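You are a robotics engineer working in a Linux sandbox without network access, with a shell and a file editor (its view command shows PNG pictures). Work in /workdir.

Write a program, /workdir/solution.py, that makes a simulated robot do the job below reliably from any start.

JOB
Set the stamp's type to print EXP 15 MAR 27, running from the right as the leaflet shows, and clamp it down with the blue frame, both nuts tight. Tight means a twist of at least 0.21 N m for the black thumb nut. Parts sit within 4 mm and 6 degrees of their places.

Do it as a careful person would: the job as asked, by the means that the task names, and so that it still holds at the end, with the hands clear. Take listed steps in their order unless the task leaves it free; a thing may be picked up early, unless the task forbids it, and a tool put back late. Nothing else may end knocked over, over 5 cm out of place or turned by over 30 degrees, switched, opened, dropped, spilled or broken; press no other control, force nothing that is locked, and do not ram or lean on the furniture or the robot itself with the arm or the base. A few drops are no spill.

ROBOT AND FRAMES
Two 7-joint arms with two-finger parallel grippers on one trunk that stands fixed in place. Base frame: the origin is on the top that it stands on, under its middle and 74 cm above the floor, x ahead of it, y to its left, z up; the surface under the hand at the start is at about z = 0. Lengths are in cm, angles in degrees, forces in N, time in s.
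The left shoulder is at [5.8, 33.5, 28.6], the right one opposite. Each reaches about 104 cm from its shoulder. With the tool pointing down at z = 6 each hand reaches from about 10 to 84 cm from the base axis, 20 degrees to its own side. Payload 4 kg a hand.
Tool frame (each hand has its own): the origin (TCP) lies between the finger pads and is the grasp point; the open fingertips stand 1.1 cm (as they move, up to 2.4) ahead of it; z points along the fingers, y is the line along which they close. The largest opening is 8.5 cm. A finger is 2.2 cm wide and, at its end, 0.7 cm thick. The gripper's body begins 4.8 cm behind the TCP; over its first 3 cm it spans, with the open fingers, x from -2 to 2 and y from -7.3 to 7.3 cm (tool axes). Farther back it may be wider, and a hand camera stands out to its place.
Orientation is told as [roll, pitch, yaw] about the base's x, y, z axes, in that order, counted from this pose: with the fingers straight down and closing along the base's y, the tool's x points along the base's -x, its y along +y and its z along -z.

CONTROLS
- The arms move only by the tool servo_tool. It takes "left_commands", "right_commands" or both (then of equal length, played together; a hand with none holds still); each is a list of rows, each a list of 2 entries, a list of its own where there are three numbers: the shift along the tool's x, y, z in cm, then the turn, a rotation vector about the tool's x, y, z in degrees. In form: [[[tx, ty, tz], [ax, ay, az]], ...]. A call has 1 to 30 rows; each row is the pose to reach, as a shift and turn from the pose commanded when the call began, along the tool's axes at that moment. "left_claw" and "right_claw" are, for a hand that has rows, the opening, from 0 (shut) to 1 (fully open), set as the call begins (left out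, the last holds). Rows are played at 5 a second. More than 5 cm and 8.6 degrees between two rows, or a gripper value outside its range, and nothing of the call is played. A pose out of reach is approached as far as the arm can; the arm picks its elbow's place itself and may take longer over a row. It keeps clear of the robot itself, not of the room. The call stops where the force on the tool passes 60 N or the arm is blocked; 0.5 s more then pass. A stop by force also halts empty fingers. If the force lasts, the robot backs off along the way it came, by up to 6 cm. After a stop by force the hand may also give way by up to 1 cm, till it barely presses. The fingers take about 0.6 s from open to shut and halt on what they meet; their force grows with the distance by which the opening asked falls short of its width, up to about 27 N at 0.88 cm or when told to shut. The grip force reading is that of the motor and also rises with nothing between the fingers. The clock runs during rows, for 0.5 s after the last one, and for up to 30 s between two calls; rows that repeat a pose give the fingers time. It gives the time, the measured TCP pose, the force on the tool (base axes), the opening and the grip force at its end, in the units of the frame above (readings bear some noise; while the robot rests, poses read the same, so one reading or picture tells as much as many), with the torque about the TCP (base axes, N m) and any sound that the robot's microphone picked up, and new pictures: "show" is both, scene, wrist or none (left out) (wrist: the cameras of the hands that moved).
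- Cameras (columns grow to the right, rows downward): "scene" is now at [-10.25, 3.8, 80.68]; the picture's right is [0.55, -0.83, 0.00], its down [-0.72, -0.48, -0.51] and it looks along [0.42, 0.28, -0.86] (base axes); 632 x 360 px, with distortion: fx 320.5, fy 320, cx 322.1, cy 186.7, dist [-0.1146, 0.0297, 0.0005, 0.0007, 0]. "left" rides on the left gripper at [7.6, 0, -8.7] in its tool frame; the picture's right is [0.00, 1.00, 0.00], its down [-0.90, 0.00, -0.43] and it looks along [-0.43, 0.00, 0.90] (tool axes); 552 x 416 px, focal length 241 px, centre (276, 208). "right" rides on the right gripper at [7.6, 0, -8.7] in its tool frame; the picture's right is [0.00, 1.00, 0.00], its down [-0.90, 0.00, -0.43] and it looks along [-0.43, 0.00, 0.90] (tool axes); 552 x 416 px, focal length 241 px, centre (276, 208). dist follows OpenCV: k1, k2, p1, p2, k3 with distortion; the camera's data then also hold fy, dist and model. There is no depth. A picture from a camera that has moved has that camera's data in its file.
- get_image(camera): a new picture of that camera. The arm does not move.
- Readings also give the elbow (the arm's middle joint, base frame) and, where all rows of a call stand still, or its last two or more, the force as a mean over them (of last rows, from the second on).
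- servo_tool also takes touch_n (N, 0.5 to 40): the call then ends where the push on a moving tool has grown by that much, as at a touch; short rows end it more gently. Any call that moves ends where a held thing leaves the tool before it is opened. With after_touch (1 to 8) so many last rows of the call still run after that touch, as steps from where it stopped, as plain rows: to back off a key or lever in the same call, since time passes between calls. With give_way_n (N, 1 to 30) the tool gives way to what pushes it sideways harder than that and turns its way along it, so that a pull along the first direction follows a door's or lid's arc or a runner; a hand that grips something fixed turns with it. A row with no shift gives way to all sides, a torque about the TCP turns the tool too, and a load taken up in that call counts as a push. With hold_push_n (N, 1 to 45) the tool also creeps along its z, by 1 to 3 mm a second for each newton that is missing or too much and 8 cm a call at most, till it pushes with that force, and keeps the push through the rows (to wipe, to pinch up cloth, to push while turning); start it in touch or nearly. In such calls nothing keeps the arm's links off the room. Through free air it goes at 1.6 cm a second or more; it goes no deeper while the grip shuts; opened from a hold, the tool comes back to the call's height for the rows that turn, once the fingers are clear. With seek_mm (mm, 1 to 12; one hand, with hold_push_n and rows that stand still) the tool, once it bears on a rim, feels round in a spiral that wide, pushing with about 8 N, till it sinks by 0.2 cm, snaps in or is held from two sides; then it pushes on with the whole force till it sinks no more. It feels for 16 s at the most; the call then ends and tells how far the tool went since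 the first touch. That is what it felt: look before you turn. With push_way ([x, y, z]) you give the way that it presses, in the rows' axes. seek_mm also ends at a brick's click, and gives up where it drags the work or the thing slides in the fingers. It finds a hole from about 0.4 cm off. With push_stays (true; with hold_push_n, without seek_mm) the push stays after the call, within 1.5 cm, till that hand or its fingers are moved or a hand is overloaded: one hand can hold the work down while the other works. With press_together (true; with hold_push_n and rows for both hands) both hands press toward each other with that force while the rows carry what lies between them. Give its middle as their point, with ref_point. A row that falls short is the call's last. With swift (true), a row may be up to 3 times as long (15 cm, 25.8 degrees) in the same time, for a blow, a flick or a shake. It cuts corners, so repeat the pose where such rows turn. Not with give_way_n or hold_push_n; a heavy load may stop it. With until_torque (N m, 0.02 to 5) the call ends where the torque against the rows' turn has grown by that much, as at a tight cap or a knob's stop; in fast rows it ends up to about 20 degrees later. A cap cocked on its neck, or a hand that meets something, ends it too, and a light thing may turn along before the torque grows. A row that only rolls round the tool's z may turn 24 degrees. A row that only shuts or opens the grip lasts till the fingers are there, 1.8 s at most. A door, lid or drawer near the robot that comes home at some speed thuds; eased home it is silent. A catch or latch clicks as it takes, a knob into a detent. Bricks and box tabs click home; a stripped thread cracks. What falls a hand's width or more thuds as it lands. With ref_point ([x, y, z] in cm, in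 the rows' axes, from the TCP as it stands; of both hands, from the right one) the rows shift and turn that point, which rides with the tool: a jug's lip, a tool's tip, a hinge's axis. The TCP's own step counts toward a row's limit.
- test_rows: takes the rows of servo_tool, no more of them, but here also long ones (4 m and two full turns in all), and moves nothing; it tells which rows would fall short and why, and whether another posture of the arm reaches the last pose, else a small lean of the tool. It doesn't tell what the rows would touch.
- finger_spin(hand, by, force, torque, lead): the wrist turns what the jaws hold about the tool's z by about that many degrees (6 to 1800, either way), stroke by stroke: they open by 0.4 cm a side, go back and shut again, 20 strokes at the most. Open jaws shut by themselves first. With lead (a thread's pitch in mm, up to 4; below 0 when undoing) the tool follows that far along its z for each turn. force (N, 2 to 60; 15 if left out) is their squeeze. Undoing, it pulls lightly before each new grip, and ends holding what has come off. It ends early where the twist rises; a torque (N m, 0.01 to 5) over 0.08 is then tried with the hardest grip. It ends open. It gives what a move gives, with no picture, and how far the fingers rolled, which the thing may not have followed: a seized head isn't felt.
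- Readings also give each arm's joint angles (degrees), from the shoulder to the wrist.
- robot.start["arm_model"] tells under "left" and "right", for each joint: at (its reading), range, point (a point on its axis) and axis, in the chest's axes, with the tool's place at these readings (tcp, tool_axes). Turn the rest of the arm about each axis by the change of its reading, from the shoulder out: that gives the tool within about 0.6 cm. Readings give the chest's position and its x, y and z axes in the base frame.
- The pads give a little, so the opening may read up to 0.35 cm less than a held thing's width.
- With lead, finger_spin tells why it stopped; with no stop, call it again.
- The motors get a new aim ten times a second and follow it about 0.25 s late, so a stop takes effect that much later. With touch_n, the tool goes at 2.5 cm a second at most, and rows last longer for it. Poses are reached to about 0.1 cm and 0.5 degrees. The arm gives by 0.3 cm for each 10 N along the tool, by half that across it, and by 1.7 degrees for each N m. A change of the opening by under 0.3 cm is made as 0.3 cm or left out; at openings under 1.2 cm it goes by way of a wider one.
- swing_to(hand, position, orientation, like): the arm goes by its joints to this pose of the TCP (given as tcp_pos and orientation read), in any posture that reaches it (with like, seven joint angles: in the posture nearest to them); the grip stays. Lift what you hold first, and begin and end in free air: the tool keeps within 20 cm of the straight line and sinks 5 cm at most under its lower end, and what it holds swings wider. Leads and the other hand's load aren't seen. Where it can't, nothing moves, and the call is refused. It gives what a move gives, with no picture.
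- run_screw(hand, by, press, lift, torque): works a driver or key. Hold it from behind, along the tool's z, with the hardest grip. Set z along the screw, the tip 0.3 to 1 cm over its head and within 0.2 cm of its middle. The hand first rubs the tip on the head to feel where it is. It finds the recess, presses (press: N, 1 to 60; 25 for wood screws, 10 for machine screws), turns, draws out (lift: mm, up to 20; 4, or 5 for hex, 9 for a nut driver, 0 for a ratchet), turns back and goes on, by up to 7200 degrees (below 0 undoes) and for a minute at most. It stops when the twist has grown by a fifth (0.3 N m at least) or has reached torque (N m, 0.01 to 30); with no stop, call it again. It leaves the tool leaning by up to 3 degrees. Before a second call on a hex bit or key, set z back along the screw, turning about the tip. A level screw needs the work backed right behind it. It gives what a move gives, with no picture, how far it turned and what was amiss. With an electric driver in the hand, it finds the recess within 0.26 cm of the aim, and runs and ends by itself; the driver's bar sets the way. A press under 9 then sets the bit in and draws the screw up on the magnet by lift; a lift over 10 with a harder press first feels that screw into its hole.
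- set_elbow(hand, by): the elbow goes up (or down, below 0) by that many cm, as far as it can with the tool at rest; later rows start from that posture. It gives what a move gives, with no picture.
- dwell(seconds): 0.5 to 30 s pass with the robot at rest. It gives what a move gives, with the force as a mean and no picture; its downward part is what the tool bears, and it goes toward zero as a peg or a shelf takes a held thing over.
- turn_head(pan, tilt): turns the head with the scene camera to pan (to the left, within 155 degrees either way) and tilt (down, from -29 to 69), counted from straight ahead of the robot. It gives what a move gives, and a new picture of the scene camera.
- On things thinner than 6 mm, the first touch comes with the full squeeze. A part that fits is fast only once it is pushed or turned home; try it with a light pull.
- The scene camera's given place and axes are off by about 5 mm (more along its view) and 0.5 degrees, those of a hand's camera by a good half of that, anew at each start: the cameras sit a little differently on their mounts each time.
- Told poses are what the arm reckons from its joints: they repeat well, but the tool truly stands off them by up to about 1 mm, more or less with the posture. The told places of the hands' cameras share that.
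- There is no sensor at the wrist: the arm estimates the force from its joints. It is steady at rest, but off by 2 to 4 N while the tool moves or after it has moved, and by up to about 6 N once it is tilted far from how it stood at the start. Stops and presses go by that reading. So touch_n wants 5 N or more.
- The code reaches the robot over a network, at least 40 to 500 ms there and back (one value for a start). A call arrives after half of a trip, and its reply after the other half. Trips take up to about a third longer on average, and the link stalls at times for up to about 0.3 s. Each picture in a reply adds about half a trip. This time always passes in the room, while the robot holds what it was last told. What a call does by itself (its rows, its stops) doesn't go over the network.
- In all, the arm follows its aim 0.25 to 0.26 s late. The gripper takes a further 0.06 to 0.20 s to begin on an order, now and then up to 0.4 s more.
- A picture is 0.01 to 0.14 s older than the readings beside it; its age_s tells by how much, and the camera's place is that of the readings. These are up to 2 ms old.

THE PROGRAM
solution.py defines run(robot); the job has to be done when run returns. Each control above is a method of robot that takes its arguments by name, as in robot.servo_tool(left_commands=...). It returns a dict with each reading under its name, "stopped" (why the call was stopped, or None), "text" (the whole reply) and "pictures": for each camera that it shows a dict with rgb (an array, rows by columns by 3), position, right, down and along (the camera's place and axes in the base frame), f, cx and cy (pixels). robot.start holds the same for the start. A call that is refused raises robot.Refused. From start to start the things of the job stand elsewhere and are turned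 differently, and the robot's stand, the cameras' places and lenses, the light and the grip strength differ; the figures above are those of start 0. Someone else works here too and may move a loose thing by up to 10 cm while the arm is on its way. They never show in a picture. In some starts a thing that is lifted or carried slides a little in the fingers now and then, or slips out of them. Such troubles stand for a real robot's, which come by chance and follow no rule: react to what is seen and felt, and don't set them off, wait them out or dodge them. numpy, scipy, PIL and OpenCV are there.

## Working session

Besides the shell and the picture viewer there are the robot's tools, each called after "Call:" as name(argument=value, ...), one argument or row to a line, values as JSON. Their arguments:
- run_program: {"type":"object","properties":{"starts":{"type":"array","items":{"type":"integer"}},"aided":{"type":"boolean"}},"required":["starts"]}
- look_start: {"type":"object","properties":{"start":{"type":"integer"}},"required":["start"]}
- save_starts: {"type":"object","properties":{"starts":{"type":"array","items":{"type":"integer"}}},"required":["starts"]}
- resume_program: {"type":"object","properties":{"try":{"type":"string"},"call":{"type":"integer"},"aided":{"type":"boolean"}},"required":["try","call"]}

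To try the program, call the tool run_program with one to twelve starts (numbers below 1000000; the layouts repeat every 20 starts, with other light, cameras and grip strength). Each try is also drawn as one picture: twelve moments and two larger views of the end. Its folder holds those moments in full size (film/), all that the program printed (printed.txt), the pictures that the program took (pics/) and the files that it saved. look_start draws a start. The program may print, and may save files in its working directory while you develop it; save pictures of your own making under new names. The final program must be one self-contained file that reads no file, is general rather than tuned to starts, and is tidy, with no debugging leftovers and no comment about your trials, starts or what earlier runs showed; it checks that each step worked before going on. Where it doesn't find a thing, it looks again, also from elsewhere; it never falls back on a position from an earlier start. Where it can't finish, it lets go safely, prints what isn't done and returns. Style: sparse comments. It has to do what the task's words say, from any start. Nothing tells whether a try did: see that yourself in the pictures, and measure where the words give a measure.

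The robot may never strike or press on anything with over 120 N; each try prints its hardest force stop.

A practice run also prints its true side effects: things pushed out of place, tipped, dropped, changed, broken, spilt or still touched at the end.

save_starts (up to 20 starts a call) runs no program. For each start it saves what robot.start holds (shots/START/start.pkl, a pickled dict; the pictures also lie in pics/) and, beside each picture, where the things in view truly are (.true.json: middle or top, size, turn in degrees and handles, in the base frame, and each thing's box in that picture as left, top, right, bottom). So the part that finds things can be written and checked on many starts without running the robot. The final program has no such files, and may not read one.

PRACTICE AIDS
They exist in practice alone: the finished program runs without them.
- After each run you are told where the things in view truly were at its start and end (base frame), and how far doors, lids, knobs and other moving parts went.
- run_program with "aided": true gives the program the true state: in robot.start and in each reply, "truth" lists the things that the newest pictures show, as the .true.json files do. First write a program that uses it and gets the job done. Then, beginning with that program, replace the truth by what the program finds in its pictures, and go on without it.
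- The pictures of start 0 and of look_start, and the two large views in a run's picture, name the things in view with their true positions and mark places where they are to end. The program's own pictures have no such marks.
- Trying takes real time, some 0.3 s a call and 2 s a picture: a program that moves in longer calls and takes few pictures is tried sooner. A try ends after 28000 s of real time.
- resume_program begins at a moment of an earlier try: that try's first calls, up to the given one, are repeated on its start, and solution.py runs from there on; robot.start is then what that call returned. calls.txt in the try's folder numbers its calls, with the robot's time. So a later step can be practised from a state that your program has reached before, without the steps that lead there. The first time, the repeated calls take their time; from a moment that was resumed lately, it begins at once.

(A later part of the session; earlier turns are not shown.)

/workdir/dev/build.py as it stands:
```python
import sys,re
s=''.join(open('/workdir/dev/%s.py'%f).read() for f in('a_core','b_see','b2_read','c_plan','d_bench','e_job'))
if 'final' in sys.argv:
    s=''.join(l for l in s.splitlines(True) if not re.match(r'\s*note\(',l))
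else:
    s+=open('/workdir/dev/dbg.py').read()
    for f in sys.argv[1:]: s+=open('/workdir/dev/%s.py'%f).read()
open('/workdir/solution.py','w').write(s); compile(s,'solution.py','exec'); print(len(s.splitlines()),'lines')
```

```bash
cd /workdir/dev; cat d_bench.py
```

```text
# ---------------------------------------------------------------- knowing the table

def obstacle(solid):
    return Part(Shape([solid]), np.eye(4))


class Bench:
    """What is known of the things on the table, and the looks that keep it up to date."""

    def __init__(self, robot):
        self.robot = robot
        self.hands = [Hand(robot, 'left'), Hand(robot, 'right')]
        self.hand = None
        self.body = [obstacle(disc(7, 0, 80))] + [obstacle(disc(6, 0, 34) + hand.shoulder * [1, 1, 0]) for hand in self.hands]
        self.limits, self.trays, self.homes = [], {}, {}
        self.holder, self.fitted, self.loose = None, [], []
        self.clue = None

    def things(self, but=None):
        known = [*self.trays.values(), self.holder, *self.fitted, *self.loose]
        return [thing for thing in known if thing is not None and thing is not but]

    def obstacles(self, but=None):
        return self.things(but) + self.body + self.limits

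    def in_bounds(self, point):
        return 4 < point[0] < 60 and all(limit.distance(point[None] * [1, 1, 0])[0] > 0 for limit in self.limits + self.body)

    def hand_view(self, hand, reply):
        picture = reply['pictures'][hand.name]
        if hand.mount is None or (hand.mount_support < 0.78 and hand.opening > 8.4):
            mount, support = calibrated_mount(picture, inv(hand.pose) @ told_camera(picture))
            if support >= hand.mount_support:
                hand.mount, hand.mount_support = mount, support
        return View(picture, hand.pose @ hand.mount, hand.pose, hand.opening)

    def look(self):
        return self.hand_view(self.hand, self.hand.look())

    def overview(self, pan=0, down=66):
        for hand in self.hands:
            hand.park()
        picture = self.robot.turn_head(pan=pan, tilt=down)['pictures']['scene']
        return View(picture, told_camera(picture))

    def travel(self, hand, goal, opening):
        """Takes the empty hand over everything to the goal."""
        for other in self.hands:
            if other is not hand:
                other.park()
        self.hand = hand
        way = [over(hand.aim, TRAVEL), goal]
        if hand.parked or not hand.can_follow(way):
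            if not hand.parked:
                hand.move(raised(hand.aim, max(0.1, 20 - hand.aim[2, 3])))
            way = [goal]
            if not (hand.swing(raised(goal, max(0, 20 - goal[2, 3]))) and hand.can_follow(way)):
                return False
        return hand.move(*way, opening=opening)

    def view_of(self, point, distance=21.0, headings=range(0, 360, 30)):
        """A picture from a hand camera nearly above the point; None where neither hand gets there."""
        options = []
        for hand, heading, pitch, roll in product(self.hands, headings, (0, 10, -10, 20, -20, 32), (0, 12, -12, 24, -24)):
            T = shift(*point) @ turn(z=heading) @ turn(y=pitch) @ turn(x=roll) @ DOWN @ shift(0.2 * distance - 7.6, 0, 8.7 - distance)
            cost = hand.strain(T) + (abs(pitch - 5) + abs(roll)) / 5 + 3 * (hand is not self.hand)
            if cost < np.inf and T[2, 3] > TRAVEL:
                options.append((cost, hand, T))
        tried = []
        for _, hand, T in sorted(options, key=lambda option: option[0]):
            if len(tried) < 5 and not like_any(hand, T, tried) and clearance(apply(T, hand_points(8.5)), self.obstacles()) > 0.9:
                if self.travel(hand, T, 8.5):
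                    return self.look()
                tried.append((hand, T))
        return None

    def views_round(self, point, distance, headings):
        """Pictures of the point from up to three sides."""
        first = self.view_of(point, distance, headings)
        if first is None:
            return []
        views, hand, middle = [first], self.hand, self.hand.aim
        for side in (1, -1):
            for ahead, aside in ((4, 6), (0, 6), (-3, 5), (4, 3), (-4, 2)):
                T = middle @ shift(ahead, side * aside)
                T = raised(T, max(0, TRAVEL - T[2, 3]))
                free = hand.strain(T) < np.inf and clearance(apply(T, hand_points(8.5)), self.obstacles()) > 0.9
                if free and hand.can_follow([T]) and hand.move(T):
                    views.append(self.look())
                    break
        return views

    def chart(self, view):
        """Takes the trays, and the leaflet as a thing to keep off, from an overview."""
        blobs = [blob for blob in view.blobs(('brown', 'blue', 'brass'), 1.0, 150)
                 if 10 < blob.centre[0] < 42 and abs(blob.centre[1]) < 60 and blob.width > 9 and blob.length < 34]
        if len(blobs) < 2:
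            return False
        blobs = sorted(blobs, key=lambda blob: -blob.area)[:2]
        type_tray, clamp_tray = sorted(blobs, key=lambda blob: blob.length / blob.width)
        lane = np.stack(np.broadcast_arrays(np.arange(-10, 10.0), np.array([[2.5], [-2.5]]), 2.3), axis=2)
        left, right = view.sample(view.layers['blue'], apply(clamp_tray.pose, lane)).sum(axis=1)
        self.trays = {'brass': Part(TYPE_TRAY, type_tray.pose), 'blue': Part(CLAMP_TRAY, clamp_tray.pose @ turn(z=180 * (right > left)))}
        low, high = sorted(blob.centre[1] for blob in blobs)
        front = max(blob.outline[:, 0].max() for blob in blobs)
        prints = [blob.outline for blob in view.blobs(('red', 'blue'), 1.0, 0.5)
                  if front < blob.centre[0] < 75 and low - 15 < blob.centre[1] < high + 10]
        (x, y0, _), (_, y1, _) = (np.vstack(prints).min(axis=0), np.vstack(prints).max(axis=0)) if prints else ((46, low, 0), (0, high, 0))
        self.limits = [obstacle(np.r_[box(x - 4.5, 80, y0 - 6, y1 + 6, -1, 0), box(x + 12, 80, y0 - 6, y1 + 6, 27, 28)]),
                       obstacle(box(61, 99, -99, 99, -1, 99)),
                       obstacle(box(-99, 99, high + 29, 99, -1, 99)), obstacle(box(-99, 99, -99, low - 29, -1, 99))]
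        return True

    def survey(self):
        for hand in self.hands:
            self.hand_view(hand, self.robot.start)
        for pan, down in ((0, 66), (0, 58), (25, 62), (-25, 62)):
            view = self.overview(pan, down)
            if self.chart(view):
                return self.find_holder(view)
        raise Failed("the two trays aren't to be seen")

    def measure_tray(self, view, material):
        tray = self.trays[material]
        if view.overlooks(tray.centre, 4):
            patch = Patch(view, 'brown', tray.centre, tray.shape.radius + 2, [])
            contents = patch.taken(np.maximum(view.layers['blue'], view.layers['brass']))
            patch.weight *= 1 - cv2.dilate(contents, round_kernel(3))
            fits = [fit_outline([patch], tray.at(tray.pose @ turn(z=yaw)), LEVEL, rounds=8) for yaw in (0, 90)]
            tray = max(fits, key=partial(overlap, [patch]))
            note('tray', material, tray.centre, bearing(tray.pose[:, 0]), overlap([patch], tray))
            if overlap([patch], tray) > 0.7:
                self.trays[material] = tray

    def framed(self):
        return any(part.shape is FRAME for part in self.fitted)

    def holder_shape(self):
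        return CLAMPED if self.framed() else HOLDER

    def shift_holder(self, holder):
        for part in self.fitted:
            part.pose = holder.pose @ inv(self.holder.pose) @ part.pose
        self.holder = Part(HOLDER, holder.pose)

    def measure_holder(self, view, held=()):
        """Takes the holder's exact pose from the view; tells whether it was near where it stood."""
        level = Part(self.holder_shape(), raised(self.holder.pose, -self.holder.pose[2, 3]))
        near, far = (fit_edges([view], level, (0.3, 0.3, 0.08, 0.01, 0.01, 1.5), reaches, [*self.fitted, *held])
                     for reaches in ((2.5, 2, 1.5), (6, 4, 3, 2, 1.5)))
        holder, support = far if far[1] > near[1] + 0.02 else near
        note('holder', holder.pose[:3, 3], bearing(holder.pose[:, 0]), support)
        return self.accept_holder(holder, support, 0.45)

    def accept_holder(self, holder, support, least):
        """Takes the fit if enough edges bear it out; fewer will do where the holder stood before."""
        unmoved = self.holder and gap(holder.pose, self.holder.pose) < 0.3 and angle(holder.pose, self.holder.pose) < 1.5
        if accepted := support > (0.35 if unmoved else least):
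            self.shift_holder(holder)
        return accepted

    def find_holder(self, overview):
        strips = [blob for blob in overview.blobs(('red',), 1.2, 0.8) if self.in_bounds(blob.centre) and blob.length < 15]
        strips.sort(key=lambda blob: -blob.length)
        first, second = (tray.centre for tray in self.trays.values())
        places = [blob.centre for blob in strips[:2]] + [first + (second - first) * share for share in (0.5, 0.7, 0.3)]
        for place in places * 2:
            view = self.view_of(place, 23.0)
            for strip in view.blobs(('red',), 1.2, 1.5) if view else ():
                if not self.in_bounds(strip.centre):
                    continue
                fits = []
                for yaw, along, across in product((0, 180), np.array([0, -1, 1]) * (12 - strip.length) / 2, (2.4, 2.9)):
                    holder = Part(self.holder_shape(), strip.pose @ turn(z=yaw) @ shift(along, across))
                    inside = [part.at(holder.pose @ inv(self.holder.pose) @ part.pose) for part in self.fitted]
                    fits.append(fit_edges([view], holder, (1, 1, 0.08, 0.01, 0.01, 4), (8, 5, 3, 2, 1.5), inside))
                holder, support = max(fits, key=lambda fit: fit[1])
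                note('found holder', holder.pose[:3, 3], bearing(holder.pose[:, 0]), sorted(round(fit[1], 2) for fit in fits))
                if self.accept_holder(holder, support, 0.55):
                    return
        raise Failed("the type holder isn't to be found")

    def confirm(self, view, part, least=0.7):
        """The part as the view shows it near its pose; None if it isn't there."""
        others = self.things(but=part)
        spread = np.multiply(LEVEL, [1] * 5 + [0.001 if part.shape is NUT else 1])
        patches = [Patch(view, part.shape.material, part.centre, part.shape.radius + 1.2, others)]
        fits = [settle([view], patches, start, spread, others) for start in (part, fit_outline(patches, part, spread))]
        seen, merit = max(fits, key=lambda fit: fit[1] + 0.25 * bool(fit[0].name))
        note('confirm', part.name, seen.name, seen.centre, seen.centre - part.centre, angle(seen.pose, part.pose), merit)
        return seen if merit > least and np.linalg.norm(seen.centre - part.centre) < 1.2 else None

    def admit(self, part):
        if part.shape in (FRAME, NUT):
            part.name = 'frame' if part.shape is FRAME else 'nut'
        if part.shape is FRAME and tilt(part.pose) > 90:
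            part.pose = part.pose @ shift(z=0.5) @ turn(x=180)
        if part.shape is NUT and 1 < tilt(part.pose) < 179:
            part.pose = part.pose @ turn(z=bearing(part.pose[2, :2]))
        self.loose = [known for known in self.loose if known.name != part.name or part.name in (None, 'nut')] + [part]
        if part.name and tilt(part.pose) < 5:
            self.homes.setdefault(part.name, part.pose)

    def perch(self, view, point):
        """The point, or where its line of sight first nears something higher that a part could lie on."""
        ray = point + np.outer(np.arange(4.0, -0.01, -0.1), (view.eye - point) / (view.eye[2] - point[2]))
        hits = np.flatnonzero(np.min([thing.distance(ray) for thing in self.things()], axis=0) < 0)
        return ray[max(0, hits[0] - 8)] if len(hits) else point

    def take_stock(self, view, material):
        """Checks the known parts of this material that the view shows, and adds the others."""
        shapes = SHAPES[material]
        for part in [part for part in self.loose if part.shape in shapes and view.overlooks(part.centre, 2)]:
            seen = self.confirm(view, part)
            self.loose.remove(part)
            if seen and seen.name == part.name:
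                self.loose.append(seen)
        tried, doubtful = [], []
        least, most = (15, 150) if material == 'blue' else (1.2, 40)
        layers = ('hole', 'black') if material == 'black' else (material,)
        for _ in range(16):
            known = [thing for thing in self.things() if thing.shape in shapes]
            blobs = [blob for layer in layers for blob in view.blobs((layer,), 1.8, least, known)
                     if blob.area < most and blob.width > 0.8 and self.in_bounds(blob.centre) and view.overlooks(blob.centre, 1.2)
                     and all(np.linalg.norm(blob.centre - point) > 0.6 for point in tried)]
            if not blobs:
                break
            blob = min(blobs, key=lambda blob: np.linalg.norm(blob.centre - view.eye))
            tried.append(blob.centre)
            blob.centre = self.perch(view, blob.centre)
            part, merit = recognise([view], shapes, blob.centre, self.things())
            note('blob', blob.centre, blob.area, part and (part.name, part.centre, bearing(part.pose[:, 0]), tilt(part.pose)), merit)
            # A frame that has left its place may lean, which a single picture doesn't tell.
            if merit > 0.96 and tilt(part.pose) < 1 and (part.name or material == 'black' or (material == 'blue' and 'frame' not in self.homes)):
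                self.admit(part)
            elif merit > (0.25 if material == 'blue' else 0.5):
                doubtful.append((merit, blob))
        return [blob for _, blob in sorted(doubtful, key=lambda item: -item[0])]

    def inspect(self, blob, material):
        """Takes a part's pose, however it lies, from several close views."""
        if any(thing.shape.material == material and thing.distance(blob.centre[None])[0] < 0.1 for thing in self.things()):
            return
        across = bearing(blob.pose[:, 1]) + np.array([0, 25, -25, 180, 155, 205])
        views = self.views_round(blob.centre, *((23.0, across) if material == 'blue' else (18.0, range(0, 360, 30))))
        part, merit = recognise(views, SHAPES[material], blob.centre, self.things())
        note('inspect', len(views), part and (part.name, part.centre, bearing(part.pose[:, 0]), tilt(part.pose)), merit)
        if merit > 0.62:
            self.admit(part)

    def places_to_look(self, material):
        """Points to look at for a missing part, the likeliest first, with the headings to look with."""
        anyhow = range(0, 360, 30)
        if self.clue is not None:
            clue, self.clue = self.clue, None
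            yield np.r_[clue[:2], 2], anyhow
        tray = self.trays['brass' if material == 'brass' else 'blue']
        across = bearing(tray.pose[:, 1]) + np.array([0, 180, 20, -20, 160, 200])
        for offset in (0, 5, -5):
            yield apply(tray.pose, [offset, 0, 2]), anyhow if material == 'brass' else across
        known = [thing for thing in self.things() if thing.shape.material == material]
        blobs = [blob for blob in self.overview().blobs((material,), 1.5, 1.0, known) if self.in_bounds(blob.centre)]
        for blob in sorted(blobs, key=lambda blob: abs(np.log(blob.area / (60 if material == 'blue' else 6))))[:5]:
            yield blob.centre, anyhow
        low, high = sorted(tray.centre[1] for tray in self.trays.values())
        for x, y in product((28, 17, 37), np.arange(low - 8, high + 16, 16)):
            yield np.array([x, y, 2.0]), anyhow

    def search(self, place, headings, material):
        view = self.view_of(place, 22.0, headings)
        if view is None:
            return []
        for tray in self.trays:
            self.measure_tray(view, tray)
        if material == 'black' and not self.framed():
            self.take_stock(view, 'blue')
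        return self.take_stock(view, material)

    def known(self, material, name):
        """The loose part of that name, or else one that might be it."""
        parts = [part for part in self.loose if part.shape.material == material and part.name in (name, None)]
        return min(parts, key=lambda part: (part.name is None, tilt(part.pose) > 5, part.centre[0]), default=None)

    def find(self, material, name):
        places = self.places_to_look(material)
        while self.clue is not None or not self.known(material, name):
            place = next(places, None)
            if place is None:
                raise Failed("it isn't to be found")
            for blob in self.search(*place, material)[:3]:
                if material == 'brass' or not self.known(material, name):
                    self.inspect(blob, material)
        part = self.known(material, name)
        if part.shape is BLANK and part.pose[:3, 0] @ self.homes.get('EXP', part.pose)[:3, 0] < 0:
            part.pose = part.pose @ turn(z=180)  # it has no lettering to tell its way round, so it follows the other type
        return part


def like_any(hand, T, tried):
    return any(hand is other and angle(T, pose) < 10 and gap(T, pose) < 4 for other, pose in tried)
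```

```bash
cd /workdir/dev; cat e_job.py
```

```text
# ---------------------------------------------------------------- the job

LINE = [('EXP', WORD), ('blank', BLANK), ('1', DIGIT), ('5', DIGIT), ('MAR', WORD), ('2', DIGIT), ('7', DIGIT)]
TWISTS = (0.35, 0.29, 0.25, 0.23)  # N m; from what a strong grip reaches down to just over the 0.21 that is tight


class Job(Bench):
    def __init__(self, robot):
        super().__init__(robot)
        self.held = self.grip = None  # the held part keeps the pose that it was taken from
        self.staged, self.falls, self.misses = [], [], []

    def reach_for(self, part, ways):
        """Hovers over the part with the first plan that the arm can follow."""
        tried = []
        for plan in ways:
            hand, take, put = plan.hand, part.pose @ plan.grip.pose, plan.goal @ plan.grip.pose
            if like_any(hand, take, tried):
                continue
            note('plan', part.name, hand.name, 'lean', tilt(take @ DOWN), tilt(put @ DOWN), 'width', plan.grip.width, plan.opening, 'cost', plan.grip.cost)
            route = [take, lifted(part, plan.grip), lifted(part.at(plan.goal), plan.grip), put]
            if self.travel(hand, over(take, max(TRAVEL, take[2, 3] + 3)), plan.opening) and hand.can_follow(route):
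                return plan
            tried.append((hand, take))
            if len(tried) > 6:
                break
        return None

    def take(self, part, plan):
        seen = self.confirm(self.look(), part)
        self.loose.remove(part)
        self.clue = part.centre
        if seen is None:
            raise Mishap
        if seen.name != part.name or gap(seen.pose, part.pose) > 0.6 or angle(seen.pose, part.pose) > 12:
            self.admit(seen)
            self.clue = None
            raise Mishap
        self.pick_up(seen, plan, 0.6)

    def pick_up(self, part, plan, tolerance):
        hand, take = plan.hand, part.pose @ plan.grip.pose
        near, last = over(take, take[2, 3] + 2.6), over(take, take[2, 3] + 0.5)
        if not (hand.move(near, speed=8) and hand.trim(near)) or hand.feel(last, force=8, speed=2.5):
            raise Mishap
        hand.trim(last)
        if hand.feel(raised(take, -0.1 * (part.shape is FRAME)), force=8, speed=1.5) and gap(hand.pose, take) > 0.3:
            raise Mishap
        along, _, deep = (inv(take) @ hand.pose)[:3, 3]
        hand.grip(0)
        note('gripped', hand.opening, plan.grip.width, along, deep)
        if abs(hand.opening - plan.grip.width) > tolerance:
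            hand.grip(plan.opening)
            raise Mishap
        self.held, self.grip = part, plan.grip._replace(pose=plan.grip.pose @ shift(along, 0, deep), width=hand.opening)
        self.misses.clear()
        self.carry(lifted(part, self.grip), speed=8)

    def check_hold(self):
        if self.hand.opening < max(0.2, self.grip.width - 0.5) or 'left the tool' in (self.hand.stopped or ''):
            note('SLIP', self.held.name, self.in_hand().centre)
            self.clue, self.held = self.in_hand().centre, None
            self.falls.append(self.clue)
            raise Mishap

    def in_hand(self):
        return self.held.at(self.hand.pose @ inv(self.grip.pose))

    def carry(self, *poses, speed=15.0):
        arrived = self.hand.move(*poses, speed=speed)
        self.check_hold()
        if not arrived:
            raise Mishap

    def lower(self, goal, start):
        """Lowers the held part from that height over the goal till it bears; tells how high it then still is."""
        hand, end = self.hand, goal @ self.grip.pose
        self.carry(raised(end, start), speed=8)
        hand.trim(raised(end, start))
        self.check_hold()
        if start < 2 or not hand.feel(raised(end, 1.6), force=8, speed=2.0):
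            hand.feel(raised(end, 0.03), force=7, speed=1.0)
        self.check_hold()
        note('lowered', self.held.name, (inv(goal) @ self.in_hand().pose)[:3, 3], hand.force)
        return hand.pose[2, 3] - end[2, 3]

    def let_go(self):
        """Opens the fingers and lifts them off; gives the part as it was left."""
        part, self.held = self.in_hand(), None
        self.hand.grip(self.grip.width + 1.6)
        self.hand.move(over(self.hand.aim, max(TRAVEL + 0.5, self.hand.aim[2, 3] + 3)), speed=8)
        self.clue = part.centre
        return part

    def set_down(self, goal):
        start = self.in_hand()
        self.carry(lifted(start, self.grip), lifted(start.at(goal), self.grip))
        self.lower(goal, 2.5)
        part = self.let_go()
        seen = self.confirm(self.look(), part.at(goal))
        if seen is None or seen.name is None or (part.shape is FRAME and tilt(goal) > 1):
            return False
        self.admit(seen)
        self.clue = None
        return True

    def withdraw(self):
        """Puts a held part back where it came from, and lifts the hand clear."""
        try:
            if self.held:
                self.set_down(self.held.pose)
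        except Mishap:
            if self.held:
                self.hand.feel(raised(self.hand.aim, -self.in_hand().centre[2]), force=8, speed=2.0)
                self.let_go()
        if self.hand and not self.hand.parked and self.hand.aim[2, 3] < TRAVEL:
            self.hand.move(over(self.hand.aim, TRAVEL + 0.5), speed=8)

    def free_spots(self, part):
        """Roomy spots on the bare table, each with a cost."""
        low, high = sorted(tray.centre[1] for tray in self.trays.values())
        grid = np.array([(x, y, 0.5) for x in range(14, 40, 2) for y in np.arange(low, high, 2)])
        room = np.min([thing.distance(grid) for thing in self.obstacles(but=part)], axis=0)
        costs = 2 * np.maximum(0, 7 - room) + 0.05 * np.linalg.norm(grid - part.centre, axis=1) + 0.15 * np.abs(grid[:, 1])
        spots = []
        for k in np.argsort(costs):
            if room[k] > 3 and len(spots) < 10 and all(np.linalg.norm(grid[k] - spot) > 5 for spot, _ in spots):
                spots.append((grid[k] * [1, 1, 0], costs[k]))
        return spots

    def staging_goals(self, part, attitude, spots, things):
        """Poses in that attitude on the spots; one that isn't upright is not used twice."""
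        shape, used = part.shape, self.staged if tilt(attitude) > 1 and part.shape is not FRAME else []
        goals = [(shape.standing(turn(z=yaw) @ attitude, spot), cost) for spot, cost in spots for yaw in range(0, 360, 30)]
        return [(goal, cost) for goal, cost in goals
                if clearance(part.at(raised(goal, 0.5)).outline, things) > 0.45
                and not any(gap(goal, pose) < 8 and angle(goal, pose) < 40 for pose in used)]

    def onward_goals(self, part, attitude, goals, things):
        """Those of the goals that are upright, or from which the part can be turned further that way."""
        if tilt(attitude) < 1:
            return goals
        shape = part.shape
        further = shape.rests[:1] if tilt(attitude) < 150 else shape.rests[1:-1]
        onward = [grip for rest in further for grip in turning_grips(part.at(shape.standing(attitude, (0, 0, 0))), rest, [], 0.1)
                  if tilt(rest @ grip.pose @ DOWN) < 55]

        def handy(T, width):
            return (min(effort(hand, T) for hand in self.hands) < 2.5
                    and all(finger_room(shift(x, y) @ T, width, things, 0.1) > 1 for x, y in product((0.7, -0.7), repeat=2)))

        return [(goal, cost) for goal, cost in goals if any(handy(goal @ grip.pose, grip.width) for grip in onward[:12])]

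    def restaging_plans(self, part):
        """Ways to bring the part to a free spot: upright in one go, else a step nearer to that, else as it lies."""
        shape, things, spots = part.shape, self.obstacles(but=part), self.free_spots(part)
        if shape is FRAME:
            for attitude, grips in rescue_grips(part):
                yield from plans(self.hands, self.hand, part, grips, self.staging_goals(part, attitude, spots, things), things)
            return
        lying = [rest @ turn(z=yaw) for rest in shape.rests[1:] for yaw in ((0, 180) if tilt(rest) < 150 else (0,))]
        lying.sort(key=lambda attitude: (tilt(attitude) > 150, -attitude[2, :3] @ part.pose[2, :3]))
        choices = [(shape.rests[0], True)]
        if tilt(part.pose) > 30:
            choices += [(attitude, True) for attitude in lying] + [(lying[0], False)]
        for margin, (attitude, onward) in product((0.1, -0.15, -0.35), choices):
            if grips := turning_grips(part, attitude, things, margin):
                goals = self.staging_goals(part, attitude, spots, things)
                goals = self.onward_goals(part, attitude, goals, things) if onward else goals
                yield from plans(self.hands, self.hand, part, grips, goals, things, margin)

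    def snatch(self, shape, point):
        """Shuts the fingers round the point, just over the known things, and sets what they catch on bare table."""
        level = shift(*point[:2]) @ turn(z=bearing(self.holder.pose[:3, 0]))
        sweep = apply(level, list(product(np.linspace(-2.5, 2.5, 9), np.linspace(-1.1, 1.1, 5), [2.5])))
        part, things = Part(shape, raised(level, max(floors_under(sweep, self.things())))), self.obstacles()
        note('snatch', part.pose[:3, 3])
        grips = [grip_at(shift(z=0.45) @ turn(z=yaw), 4.4, 0) for yaw in (90, -90)]
        goals = self.staging_goals(part, np.eye(4), self.free_spots(part), things)
        if plan := self.reach_for(part, plans(self.hands, self.hand, part, grips, goals, things)):
            self.pick_up(part, plan, 3.5)
            self.set_down(plan.goal)

    def drag(self, part):
        """Presses the shut fingertips on a part that no grip suits, and draws it to where the fingers get round it."""
        things, level = self.obstacles(), shift(*part.centre[:2]) @ turn(z=bearing(part.pose[:3, 0]))
        along, across, _ = level[:3, :3].T
        options = list(product(self.hands, presses(part, across)))
        hand, T = min(options, key=lambda option: effort(*option) + 100 * (not finger_room(option[1], 0, things, 0.1)))
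        outline = part.outline
        least = min(0, clearance(outline, things)) - 0.25
        moves = [k * way for way, most in ((across, 4), (-across, 4), (along, 8), (-along, 8)) for k in range(1, most + 1)
                 if all(clearance(outline + step * way, things) > least for step in range(1, k + 1))]
        moves = [move for move in moves if finger_room(shift(*move) @ T, 0, things, 0.1) and effort(hand, shift(*move) @ T) < np.inf]
        moves = [move for move in moves if abs(move @ across) > 2.5] or moves
        if part.shape is FRAME:
            sides = apply(level, [[(x, -2, 1), (x, 2, 1)] for x in range(-10, 11, 2)])
        else:
            sides = part.centre + np.array([[(-1.5, 0, 0.5), (1.5, 0, 0.5)], [(0, -1.5, 0.5), (0, 1.5, 0.5)]])

        def gain(move):
            room = np.min([thing.distance(sides + move) for thing in things], axis=(0, 2)).clip(max=3.2)
            return room.max() + room.mean() - 0.03 * np.linalg.norm(move)

        note('drag', T[:3, 3], moves and max(moves, key=gain))
        if moves and finger_room(T, 0, things, 0.1) and self.travel(hand, over(T, TRAVEL + 0.5), 0):
            if hand.move(raised(T, 2), speed=8) and hand.feel(raised(T, -0.9), force=6, speed=1.5):
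                hand.play(hand.path(hand.aim, shift(*max(moves, key=gain)) @ hand.aim, 1.5, eased=False), hold_push_n=8)
                hand.aim = hand.pose
            self.withdraw()

    def deliver(self, shape, name, goals, finish):
        """Finds the part and takes it till `finish` succeeds with it, setting it up anew where it lies badly."""
        for _ in range(20):
            part, plan = self.find(shape.material, name), None
            missed = sum(np.linalg.norm((part.centre - miss)[:2]) < 2.5 for miss in self.misses)
            self.misses.append(part.centre)
            try:
                if missed % 3 < 2 and part.name == name and tilt(part.pose) < (30 if shape is FRAME else 8):
                    ways = plans(self.hands, self.hand, part, top_grips(shape), [(goal, 0) for goal in goals()], self.obstacles(but=part))
                    plan = self.reach_for(part, ways)
                if plan:
                    self.take(part, plan)
                    if finish(plan.goal):
                        self.clue = None
                        return
                    self.withdraw()
                    if self.last_piece_upset(self.check_holder()):
                        return
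                elif missed % 3 < 2 and (plan := self.reach_for(part, self.restaging_plans(part))):
                    self.take(part, plan)
                    self.staged.append(plan.goal)
                    self.set_down(plan.goal)
                else:
                    self.loose.remove(part)
                    self.clue = part.centre
                    if shape is FRAME or (missed > 2 and missed % 2):
                        self.drag(part)
                    elif missed:
                        self.snatch(part.shape, part.centre)
            except Mishap:
                note('mishap')
                self.withdraw()
                if shape.material == 'brass' and self.clue is not None and self.holder.distance(self.clue[None])[0] < 8:
                    self.uncover_line(self.check_holder(), shape)
        raise Failed('it went wrong too often')

    def uncover_line(self, view, shape):
        """Lifts a fallen piece off the set type where it hides the lettering."""
        pieces_set = [part for part in self.fitted if part.shape in GLYPHS]
        hidden = [max(0, 0.75 - (read([view], part)[1] or 1)) for part in pieces_set]
        note('line', hidden)
        if max(hidden, default=0) > 0.2:
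            try:
                self.snatch(shape, np.average([part.centre for part in pieces_set], axis=0, weights=hidden))
            except Mishap:
                self.withdraw()

    def last_piece_upset(self, view):
        """Strikes the piece that was set last from the line if it no longer stands there."""
        if not 0 < len(self.fitted) < len(LINE) or self.stands_set(view, self.fitted[-1]):
            return False
        self.clue = self.fitted.pop().centre
        return True

    def check_holder(self):
        """Looks at the holder from above, and finds it anew if it has been moved."""
        view = self.view_of(self.holder.centre, 21.0)
        if view is None or not self.measure_holder(view):
            self.find_holder(self.overview())
            view = self.look()
        return view

    def bring_over(self, goal, aside=(0, 0)):
        """Carries the held part over its goal, or beside it, and measures the holder; gives the goal as it then is."""
        local = inv(self.holder.pose) @ goal
        self.carry(lifted(self.held.at(shift(*aside[:2]) @ goal), self.grip))
        view = self.look()
        self.check_hold()
        if not self.measure_holder(view, [self.in_hand()]):
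            self.withdraw()
            self.check_holder()
            raise Mishap
        return self.holder.pose @ local, view

    def off_by(self, goal, x, y):
        return shift(*(self.holder.pose[:3, :3] @ [x, y, 0])) @ goal

    def seat(self, goal, play, start, within):
        """Lowers the held part into a close fit, each time where that is likeliest after what has blocked it."""
        spots = np.array(list(product(np.arange(-0.45, 0.46, 0.03), repeat=2)))
        odds = (1 + np.square(spots / 0.17).sum(axis=1)) ** -3

        def fits(offset):
            return np.exp(-np.linalg.norm((spots - offset) / play, axis=1) ** 3)

        for _ in range(12):
            height = self.lower(self.off_by(goal, *max(spots, key=lambda spot: fits(spot) @ odds)), start)
            if height < within:
                return True
            odds *= 1 - 0.85 * fits(((self.in_hand().pose - goal)[:3, 3] @ self.holder.pose[:3, :3])[:2])
            start = min(start, height + 0.7)
            self.carry(raised(self.hand.aim, 0.7), speed=8)
        return False

    def stands_set(self, view, part):
        """Whether the view shows this piece upright in its place in the slot."""
        seen, sure = read([view], part)
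        if part.shape is BLANK or seen.name != part.name or (sure or 0) < 0.65:
            seen = self.confirm(view, part, least=0.6)
        return seen is not None and seen.name == part.name and gap(seen.pose, part.pose) < 0.5 and angle(seen.pose, part.pose) < 8

    def set_type(self, name, shape):
        width = shape.size[0]
        edge = SLOT_END - sum(part.shape.size[0] for part in self.fitted)
        place = shift(edge - width / 2, 0, SLOT_FLOOR)
        play = min(0.35, (edge - width + SLOT_END) / 2)

        def insert(goal):
            if not self.seat(self.bring_over(goal)[0], (0.2, 0.12), 3.3, 0.7):
                return False
            short = (inv(self.holder.pose @ place) @ self.in_hand().pose)[0, 3]
            self.hand.feel(self.off_by(raised(self.hand.aim, 0.05), 0.05 - short, 0), force=6, speed=0.6)
            self.let_go()
            view = self.look()
            self.measure_holder(view, [Part(shape, self.holder.pose @ place)])
            part = Part(shape, self.holder.pose @ place, name)
            if done := self.stands_set(view, part):
                self.fitted.append(part)
            return done

        self.deliver(shape, name, lambda: [self.holder.pose @ shift(x=-play) @ place], insert)

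    def set_line(self):
        for _ in range(2 * len(LINE)):
            note('STEP type', LINE[len(self.fitted)][0])
            self.set_type(*LINE[len(self.fitted)])
            if len(self.fitted) == len(LINE):
                return
        raise Failed("the pieces don't stay set")

    def lay_frame(self):
        def lay(goal):
            across = self.holder.pose[:3, 1]
            goal, view = self.bring_over(goal, np.copysign(6, across @ (self.hand.pose - goal)[:3, 3]) * across)
            frame, support = fit_edges([view], self.in_hand(), (0.3, 0.1, 0.4, 2, 3, 0.5), (8, 5, 3, 2, 1.5))
            note('frame in hand', (inv(self.in_hand().pose) @ frame.pose)[:3, 3], rotvec(inv(self.in_hand().pose) @ frame.pose), support)
            if support > 0.5:
                self.grip = self.grip._replace(pose=inv(frame.pose) @ self.hand.pose)
            self.carry(lifted(self.held.at(goal), self.grip))
            if not self.seat(goal, (0.12, 0.1), 2.1, 0.45):
                return False
            self.let_go()
            self.fitted.append(Part(FRAME, self.holder.pose @ shift(z=FRAME_SEAT), 'frame'))
            if not self.frame_seated(self.check_holder()):
                self.fitted.pop()
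                return False
            return True

        self.deliver(FRAME, 'frame', lambda: [self.holder.pose @ shift(z=FRAME_SEAT + 0.6) @ turn(z=yaw) for yaw in (0, 180)], lay)

    def frame_seated(self, view):
        """Whether the frame shows on its seat rather than with an end held up."""
        frame = self.fitted[len(LINE)]
        patches = [Patch(view, 'blue', frame.centre, FRAME.radius + 2, self.things(but=frame))]
        ends = list(product((0, 1.1, 2.2), repeat=2))
        agree = [overlap(patches, frame.at(frame.pose @ shift(z=(a + b) / 2) @ turn(y=bearing([2 * STUD, a - b])))) for a, b in ends]
        note('frame seat', np.array(agree))
        return agree[0] > max(0.65, max(agree) - 0.02)

    def on_frame(self, view, part, others):
        """A patch of what hides the blue frame round the part."""
        patch = Patch(view, 'bare', part.centre, part.shape.radius + 1.0, others)
        patch.weight *= cv2.erode(patch.cover(self.fitted[len(LINE)]), round_kernel(int(12 / (part.shape.radius + 0.4))))
        return [patch]

    def nut_height(self, view, x):
        """How high the nut on this stud stands; None if there is none."""
        others = [thing for thing in self.things() if thing.shape is not NUT]
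        nuts = [Part(NUT, self.holder.pose @ shift(x, 0, z)) for z in (THREAD_START, NUT_SEAT, STUD_TOP - 0.2)]
        patches = self.on_frame(view, nuts[0], [])
        nuts += [fit_outline(patches, nut, (0.2, 0.2, 0.01, 0.01, 0.01, 0.01)) for nut in nuts[:2]]
        fits = [settle([view], patches, nut, (0.08, 0.08, 0.4, 0.01, 0.01, 0.01), others) for nut in nuts]
        nut, merit = max(fits, key=lambda fit: fit[1] - 0.2 * np.linalg.norm((fit[0].centre - nuts[0].centre)[:2]))
        note('nut height', (inv(self.holder.pose) @ nut.pose)[:3, 3], merit)
        return (inv(self.holder.pose) @ nut.pose)[2, 3] if merit > 0.65 else None

    def stud_offset(self, view, x):
        """How far this stud shows from where the holder's pose puts it."""
        stud = Part(STUD_END, self.holder.pose @ shift(x))
        patches = self.on_frame(view, stud, [self.in_hand()])
        seen = fit_outline(patches, stud, (0.2, 0.2, 0.01, 0.01, 0.01, 0.01), rounds=8)
        note('stud', seen.centre, seen.centre - stud.centre, overlap(patches, seen))
        return (seen.centre - stud.centre) * (overlap(patches, seen) > 0.42 and gap(seen.pose, stud.pose) < 0.5)

    def start_nut(self, x):
        def put_on(goal):
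            goal, view = self.bring_over(goal, -2.2 * (goal @ self.grip.pose)[:3, 0])
            goal = shift(*self.stud_offset(view, x)) @ goal
            self.carry(lifted(self.held.at(goal), self.grip), speed=8)
            if not self.seat(goal, (0.11, 0.11), 1.6, 0.6):
                return False
            nut = self.let_go()
            view = self.look()
            self.measure_holder(view, [nut])
            height = self.nut_height(view, x)
            if height is None or height > THREAD_START + 0.5:
                return False
            self.fitted.append(Part(NUT, self.holder.pose @ shift(x, 0, THREAD_START), 'nut'))
            return True

        self.deliver(NUT, 'nut', lambda: [self.holder.pose @ shift(x, 0, THREAD_START) @ turn(z=yaw) for yaw in range(0, 360, 30)], put_on)

    def straddle_nut(self, x, tried):
        """Hovers over the nut on this stud, with the tool along it, and tells how high the nut stands."""
        for _ in range(2):
            options = []
            for hand, yaw in product(self.hands, range(0, 360, 30)):
                T = self.holder.pose @ shift(x, 0, TRAVEL + 0.5) @ turn(z=yaw) @ DOWN
                if clearance(apply(raised(T, -3.3), hand_points(4.2)), self.limits) > 0.5:
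                    cost = effort(hand, raised(T, -3.3)) + 3 * (hand is not self.hand) + 5 * like_any(hand, T, tried)
                    options.append((cost, hand, T))
            for cost, hand, T in sorted(options, key=lambda option: option[0])[:8]:
                if cost < np.inf and self.travel(hand, T, 4.2) and hand.can_follow([raised(T, -3.4)]):
                    view = self.look()
                    if self.measure_holder(view):
                        return self.nut_height(view, x)
                    tried.append((hand, T))
                    break
            self.check_holder()
        raise Failed('no hand gets over the nut')

    def spin(self, degrees, torque):
        """Turns the nut between the fingers on; tells whether the twist rose to that torque."""
        hand = self.hand
        hand.read(self.robot.finger_spin(hand=hand.name, by=degrees, force=15, torque=torque, lead=1.0))
        hand.aim = hand.pose
        return 'twist' in (hand.stopped or '')

    def run_down(self, x, height):
        """Spins the straddled nut down its thread and twists it; tells whether the twist rose enough."""
        hand = self.hand
        for _ in range(4):
            at = shift(*apply(self.holder.pose, [x, 0, max(height, NUT_SEAT + 0.15) + 0.4 + tip_length(2.75)]))
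            at = at @ turn(z=bearing(hand.pose[:3, 0])) @ DOWN
            if hand.feel(at, force=10, speed=2.5) and gap(hand.pose, at) > 0.5:
                return False
            hand.trim(at)
            if self.spin(1800, 0.2):
                self.spin(60, TWISTS[0])
                return any(self.spin(60, torque) for torque in TWISTS)
            if hand.stopped:
                return False
            height -= 0.22
        return False

    def tighten(self, x):
        twisted, tried = False, []
        for _ in range(7):
            height = self.straddle_nut(x, tried)
            if height is None or twisted:
                tried.append((self.hand, self.hand.aim))
            if height is None:
                self.clue, twisted = self.fitted.pop().centre, False
                self.start_nut(x)
            elif twisted and height < NUT_SEAT + 0.4:
                return
            else:
                twisted = self.run_down(x, min(height, THREAD_START))
                self.hand.move(raised(self.hand.aim, TRAVEL + 0.5 - self.hand.aim[2, 3]), speed=8)
        raise Failed("the nut doesn't come down tight")

    def restore_spares(self):
        """Stands spare type that a falling part has knocked about back in its place."""
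        for name, home in list(self.homes.items()):
            shape = next((shape for shape in GLYPHS if name in GLYPHS[shape]), None)
            if shape and (name, shape) not in LINE and any(np.linalg.norm((fall - home[:3, 3])[:2]) < 12 for fall in self.falls):
                self.clue = home[:3, 3]
                part = self.find('brass', name)
                if part.name != name or gap(part.pose, home) > 3.5 or angle(part.pose, home) > 22:
                    self.deliver(shape, name, lambda: [home], self.set_down)

    def check_stamp(self):
        view = self.check_holder()
        if not self.frame_seated(view):
            raise Failed("the frame doesn't lie flat")
        for part in self.fitted[:len(LINE)]:
            seen, sure = read([view], part)
            note('read', part.name, seen.name, sure)
            if seen.name not in (part.name, None) or angle(seen.pose, part.pose) > 90:
                raise Failed(f"the place of the type {part.name} reads wrong")

    def steps(self):
        yield 'finding the things', self.survey
        yield 'setting the type', self.set_line
        yield 'laying the frame on', self.lay_frame
        for side, x in (('right', STUD), ('left', -STUD)):
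            yield f'putting the {side} nut on', partial(self.start_nut, x)
            yield f'tightening the {side} nut', partial(self.tighten, x)
        yield 'checking the stamp', self.check_stamp
        yield 'tidying the spare type', self.restore_spares


def run(robot):
    job = Job(robot)
    steps = list(job.steps())
    try:
        while steps:
            note('STEP', steps[0][0])
            steps[0][1]()
            steps.pop(0)
        print('Done: the type is set for EXP 15 MAR 27 and clamped, both nuts tight.')
    except (Failed, robot.Refused) as reason:
        print(f'Stopped at {steps[0][0]}: {reason}. Not done: ' + ', '.join(label for label, _ in steps) + '.')
        job.withdraw()
    for hand in job.hands:
        hand.park()
```

```bash
cd /workdir/dev; python build.py; head -30 z6.py; echo ------; head -30 z10.py; echo -----; head -30 z7.py; cat dbg.py
```

```text
1954 lines
# frame recognition on every inspect / blob of the fault runs, against the truth
from z4 import *
import re
bad=n=0
for d in sorted(glob.glob('/workdir/runs/02[3-9]_*')):
    run=d.split('/')[-1]; L=open(d+'/log.txt').read().split('\n')
    if not any('SLIP frame' in l for l in L): continue
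    D=views(run); k=0; on=False; blob=None; seen=[]; out=[]
    for l in L:
        if 'SLIP frame' in l: on=True
        if 'STEP' in l: on=False
        m=re.search(r'LOOK(\d+)',l)
        if m: k=int(m[1])
        m=re.search(r'\* blob \[(.*?)\]',l)
        if m and on: blob=np.array(m[1].split(),float); ks=[k]
        elif on and '* inspect' in l: ks=list(range(k-int(l.split()[2])+1,k+1))
        else: continue
        if not ks: continue
        t=D[k]['truth']['clamp frame']; key=(tuple(np.round(t['centre'])),len(ks))
        if seen.count(key)>1: continue
        seen.append(key); P=[p for p in parts(D[k],False) if p.shape is not FRAME]
        part,merit=recognise([V(D[i]) for i in ks],[FRAME],blob,P)
        if part is None: out.append('none'); continue
        e=np.linalg.norm(part.centre-t['centre']); et=abs(min(tilt(part.pose),180-tilt(part.pose))-min(t['tilt'],180-t['tilt']))
        if len(ks)==1: out.append('(%.2f)'%merit)
        else:
            n+=1; b=e>.3 or et>5; bad+=b; out.append('%.2f'%merit+(' BAD k%d e%.1f t%.0f/%.0f'%(k,e,et,t['tilt']) if b else ''))
    print(run,*out)
print(bad,n)
------
from y1 import *
import lib
out=[]; ims=[]
C=pickle.load(open('/tmp/nuts.pkl','rb'))
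for run,k,ps,(c,tl),est in C:
    home=tl==0 and c[2]>1.2 and len(ps)==1
    if ('home' in sys.argv)!=home or ('hard' in sys.argv and tl in(0,180,-1)): continue
    for p in ps: p['rgb']=cv2.imdecode(p['png'],1)
    vs=[V(p) for p in ps]; others=[q for q in parts(ps[-1],False) if not(q.shape is NUT and np.linalg.norm(q.centre-est)<2.5)]
    bl=[b for L in('hole','black') for b in vs[0].blobs((L,),1.8,1.2,[q for q in others if q.shape is NUT]) if np.linalg.norm((b.centre-c)[:2])<3 and b.area<40]
    pt=min(bl,key=lambda b:np.linalg.norm((b.centre-c)[:2])).centre if bl else np.r_[est[:2],1.8]
    q,m=recognise(vs,[NUT],pt,others)
    if q is None: print(run,k,'none'); continue
    e=np.linalg.norm(q.centre-c); ok=e<.35 and abs(tilt(q.pose)-tl)<15
    out.append((ok,m)); ims.append(cv2.resize(overlay(vs[0],[q],3,32,.5),(170,170))); cv2.putText(ims[-1],str(k),(3,15),0,.5,(255,0,0),1)
    if not home or not ok or m<1: print(run,k,len(ps),'truth',c,tl,'| e%.2f t%.0f m%.2f'%(e,tilt(q.pose),m),'' if ok else 'BAD' if tl>=0 else 'ghost')
out=np.array(out); print('right',out[:,0].sum(),'of',len(out),'merit',np.percentile(out[out[:,0]>0,1],[0,10,50]))

while len(ims)%7: ims.append(ims[0]*0)
cv2.imwrite('/tmp/v.png',np.vstack([np.hstack(ims[i:i+7]) for i in range(0,len(ims),7)])[...,::-1])
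-----
# type recognition on the first tray view of each run
from z4 import *
import lib
res=[]
lib.note=lambda *a:None
for d in sorted(glob.glob('/workdir/runs/02[2-9]_*'))[int(sys.argv[1])::2]:
    run=d.split('/')[-1]; L=open(d+'/log.txt').read().split('\n'); import re
    k=[int(m[1]) for l in L[:next(i for i,l in enumerate(L) if '* blob' in l)] for m in [re.search(r'LOOK(\d+)',l)] if m][-1]
    D,j=setup(run); P=parts(D[k+1],False); j.trays={'brass':P[0],'blue':P[1]}; j.holder=P[2]
    dbt=j.take_stock(V(D[k]),'brass'); T=D[k]['truth']
    N={'EXP':'expiry','blank':'blank','1':'one','5':'five','MAR':'march','2':'two','7':'seven','APR':'april','4':'four','8':'eight'}
    e=[np.linalg.norm(p.centre[:2]-T[N[p.name]+' type']['centre'][:2]) for p in j.loose if N[p.name]+' type' in T]
    print(run,len(j.loose),len(dbt),'%.2f'%max(e),end=' | ')


import pickle as _pickle, time as _time, traceback as _tb
_S = dict(truth={}, views=[], n=0, t0=_time.time())
def _fmt(a):
    if isinstance(a, (tuple, list)): return '(' + ' '.join(map(_fmt, a)) + ')'
    if isinstance(a, np.ndarray): return '[' + ' '.join('%.2f' % v for v in a.ravel()) + ']'
    if isinstance(a, (float, np.floating)): return '%.2f' % a
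    return str(a)
def _say(*a):
    with open('log.txt', 'a') as f: print(*a, file=f)
def note(*a):
    _say('  *', *map(_fmt, a))


class _Log:
    def __init__(self, robot):
        self._r = robot; self.upd(robot.start)
    def upd(self, o):
        K = _S['truth']
        for t in o.get('truth', []):
            k = t['name']
            if 'nut' in k:
                c = sorted([n for n in ('nut0', 'nut1') if n in K], key=lambda n: np.linalg.norm(np.subtract(K[n]['centre'], t['centre'])))
                d = [np.linalg.norm(np.subtract(K[n]['centre'], t['centre'])) for n in c]
                k = c[0] if c and d[0] < 1 else 'nut%d' % len(c) if len(c) < 2 else _S.get('nutmov', c[0]) if K[_S.get('nutmov', c[0])]['centre'][2] != 3.8 else [n for n in c if n != _S.get('nutmov')][0]
                if c and d[0] >= 1 and len(c) == 2: _S['nutmov'] = k
            if k not in K or K[k]['centre'] != t['centre'] or abs(K[k]['yaw'] - t['yaw']) > .5 or K[k]['tilt'] != t['tilt']:
                _say('  T', k, t['centre'], t['yaw'], t['tilt'])
            K[k] = t
    def __getattr__(self, name):
        f = getattr(self._r, name)
        if name in ('start', 'Refused'): return f
        def call(**kw):
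            _S['n'] += 1; n = _S['n']
            try:
                o = f(**kw)
            except self._r.Refused as e:
                _say('#%d %s REFUSED %s' % (n, name, e)); raise
            h = kw.get('hand') or ('left' if 'left_commands' in kw else 'right' if 'right_commands' in kw else None)
            if name == 'test_rows':
                if 'would fall short' in o['text']: _say('#%d test %s %s' % (n, h, o['text'][:300].replace('\n', ' ')))
            elif h:
                extra = ' '.join('%s=%s' % (k[-5:], np.round(v, 2)) for k, v in kw.items() if k.endswith('claw') or k in ('touch_n', 'by', 'torque'))
                _say('#%d %.0fs %s %s %s %s F%s o%.2f J%s E%s %s %s %s %s' % (n, o['clock'], name[:5], h[0], o[h + '_tcp_pos'], o[h + '_orientation'], o[h + '_contact_force'], o[h + '_opening'],
                      [round(q) for q in o[h + '_joint angles']], [round(q) for q in o[h + '_elbow']], extra, 'LOOK%d' % len(_S['views']) if kw.get('show') else '', (o['stopped'] or '')[:90],
                      [l for l in o['text'].split('\n') if not l.startswith(('left joints', 'right joints', 'left_', 'right_', 'clock', 'chest', 'head', 'stopped', 'pictures', 'saved'))] or ''))
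            else:
                _say('#%d %s %s' % (n, name, kw))
            self.upd(o)
            return o
        return call

_init = View.__init__
def _vinit(self, picture, camera, tool=None, opening=None):
    _init(self, picture, camera, tool, opening)
    if tool is not None or 'dist' in picture:
        p = {k: v for k, v in picture.items() if k != 'rgb'}
        job = _S.get('job')
        names = {id(v): k for k, v in globals().items() if isinstance(v, Shape)}
        p.update(png=cv2.imencode('.png', picture['rgb'])[1], C=camera, pose=tool, opening=opening, truth=dict(_S['truth']), call=_S['n'],
                 things=[(names[id(t.shape)], t.pose.copy(), t.name) for t in job.things()], held=job.held and (names[id(job.held.shape)], job.in_hand().pose, job.held.name))
        _S['views'].append(p)
View.__init__ = _vinit
_jinit = Job.__init__
def _ji(self, robot):
    _jinit(self, robot); _S['job'] = self
Job.__init__ = _ji
_run = run
def run(robot):
    try:
        _run(_Log(robot))
    except Exception:
        print(_tb.format_exc()[-1200:]); _say(_tb.format_exc())
    _say('cpu %.0f real %.0f' % (_time.process_time(), _time.time() - _S['t0']))
    _pickle.dump(_S['views'], open('views.pkl', 'wb'))
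```

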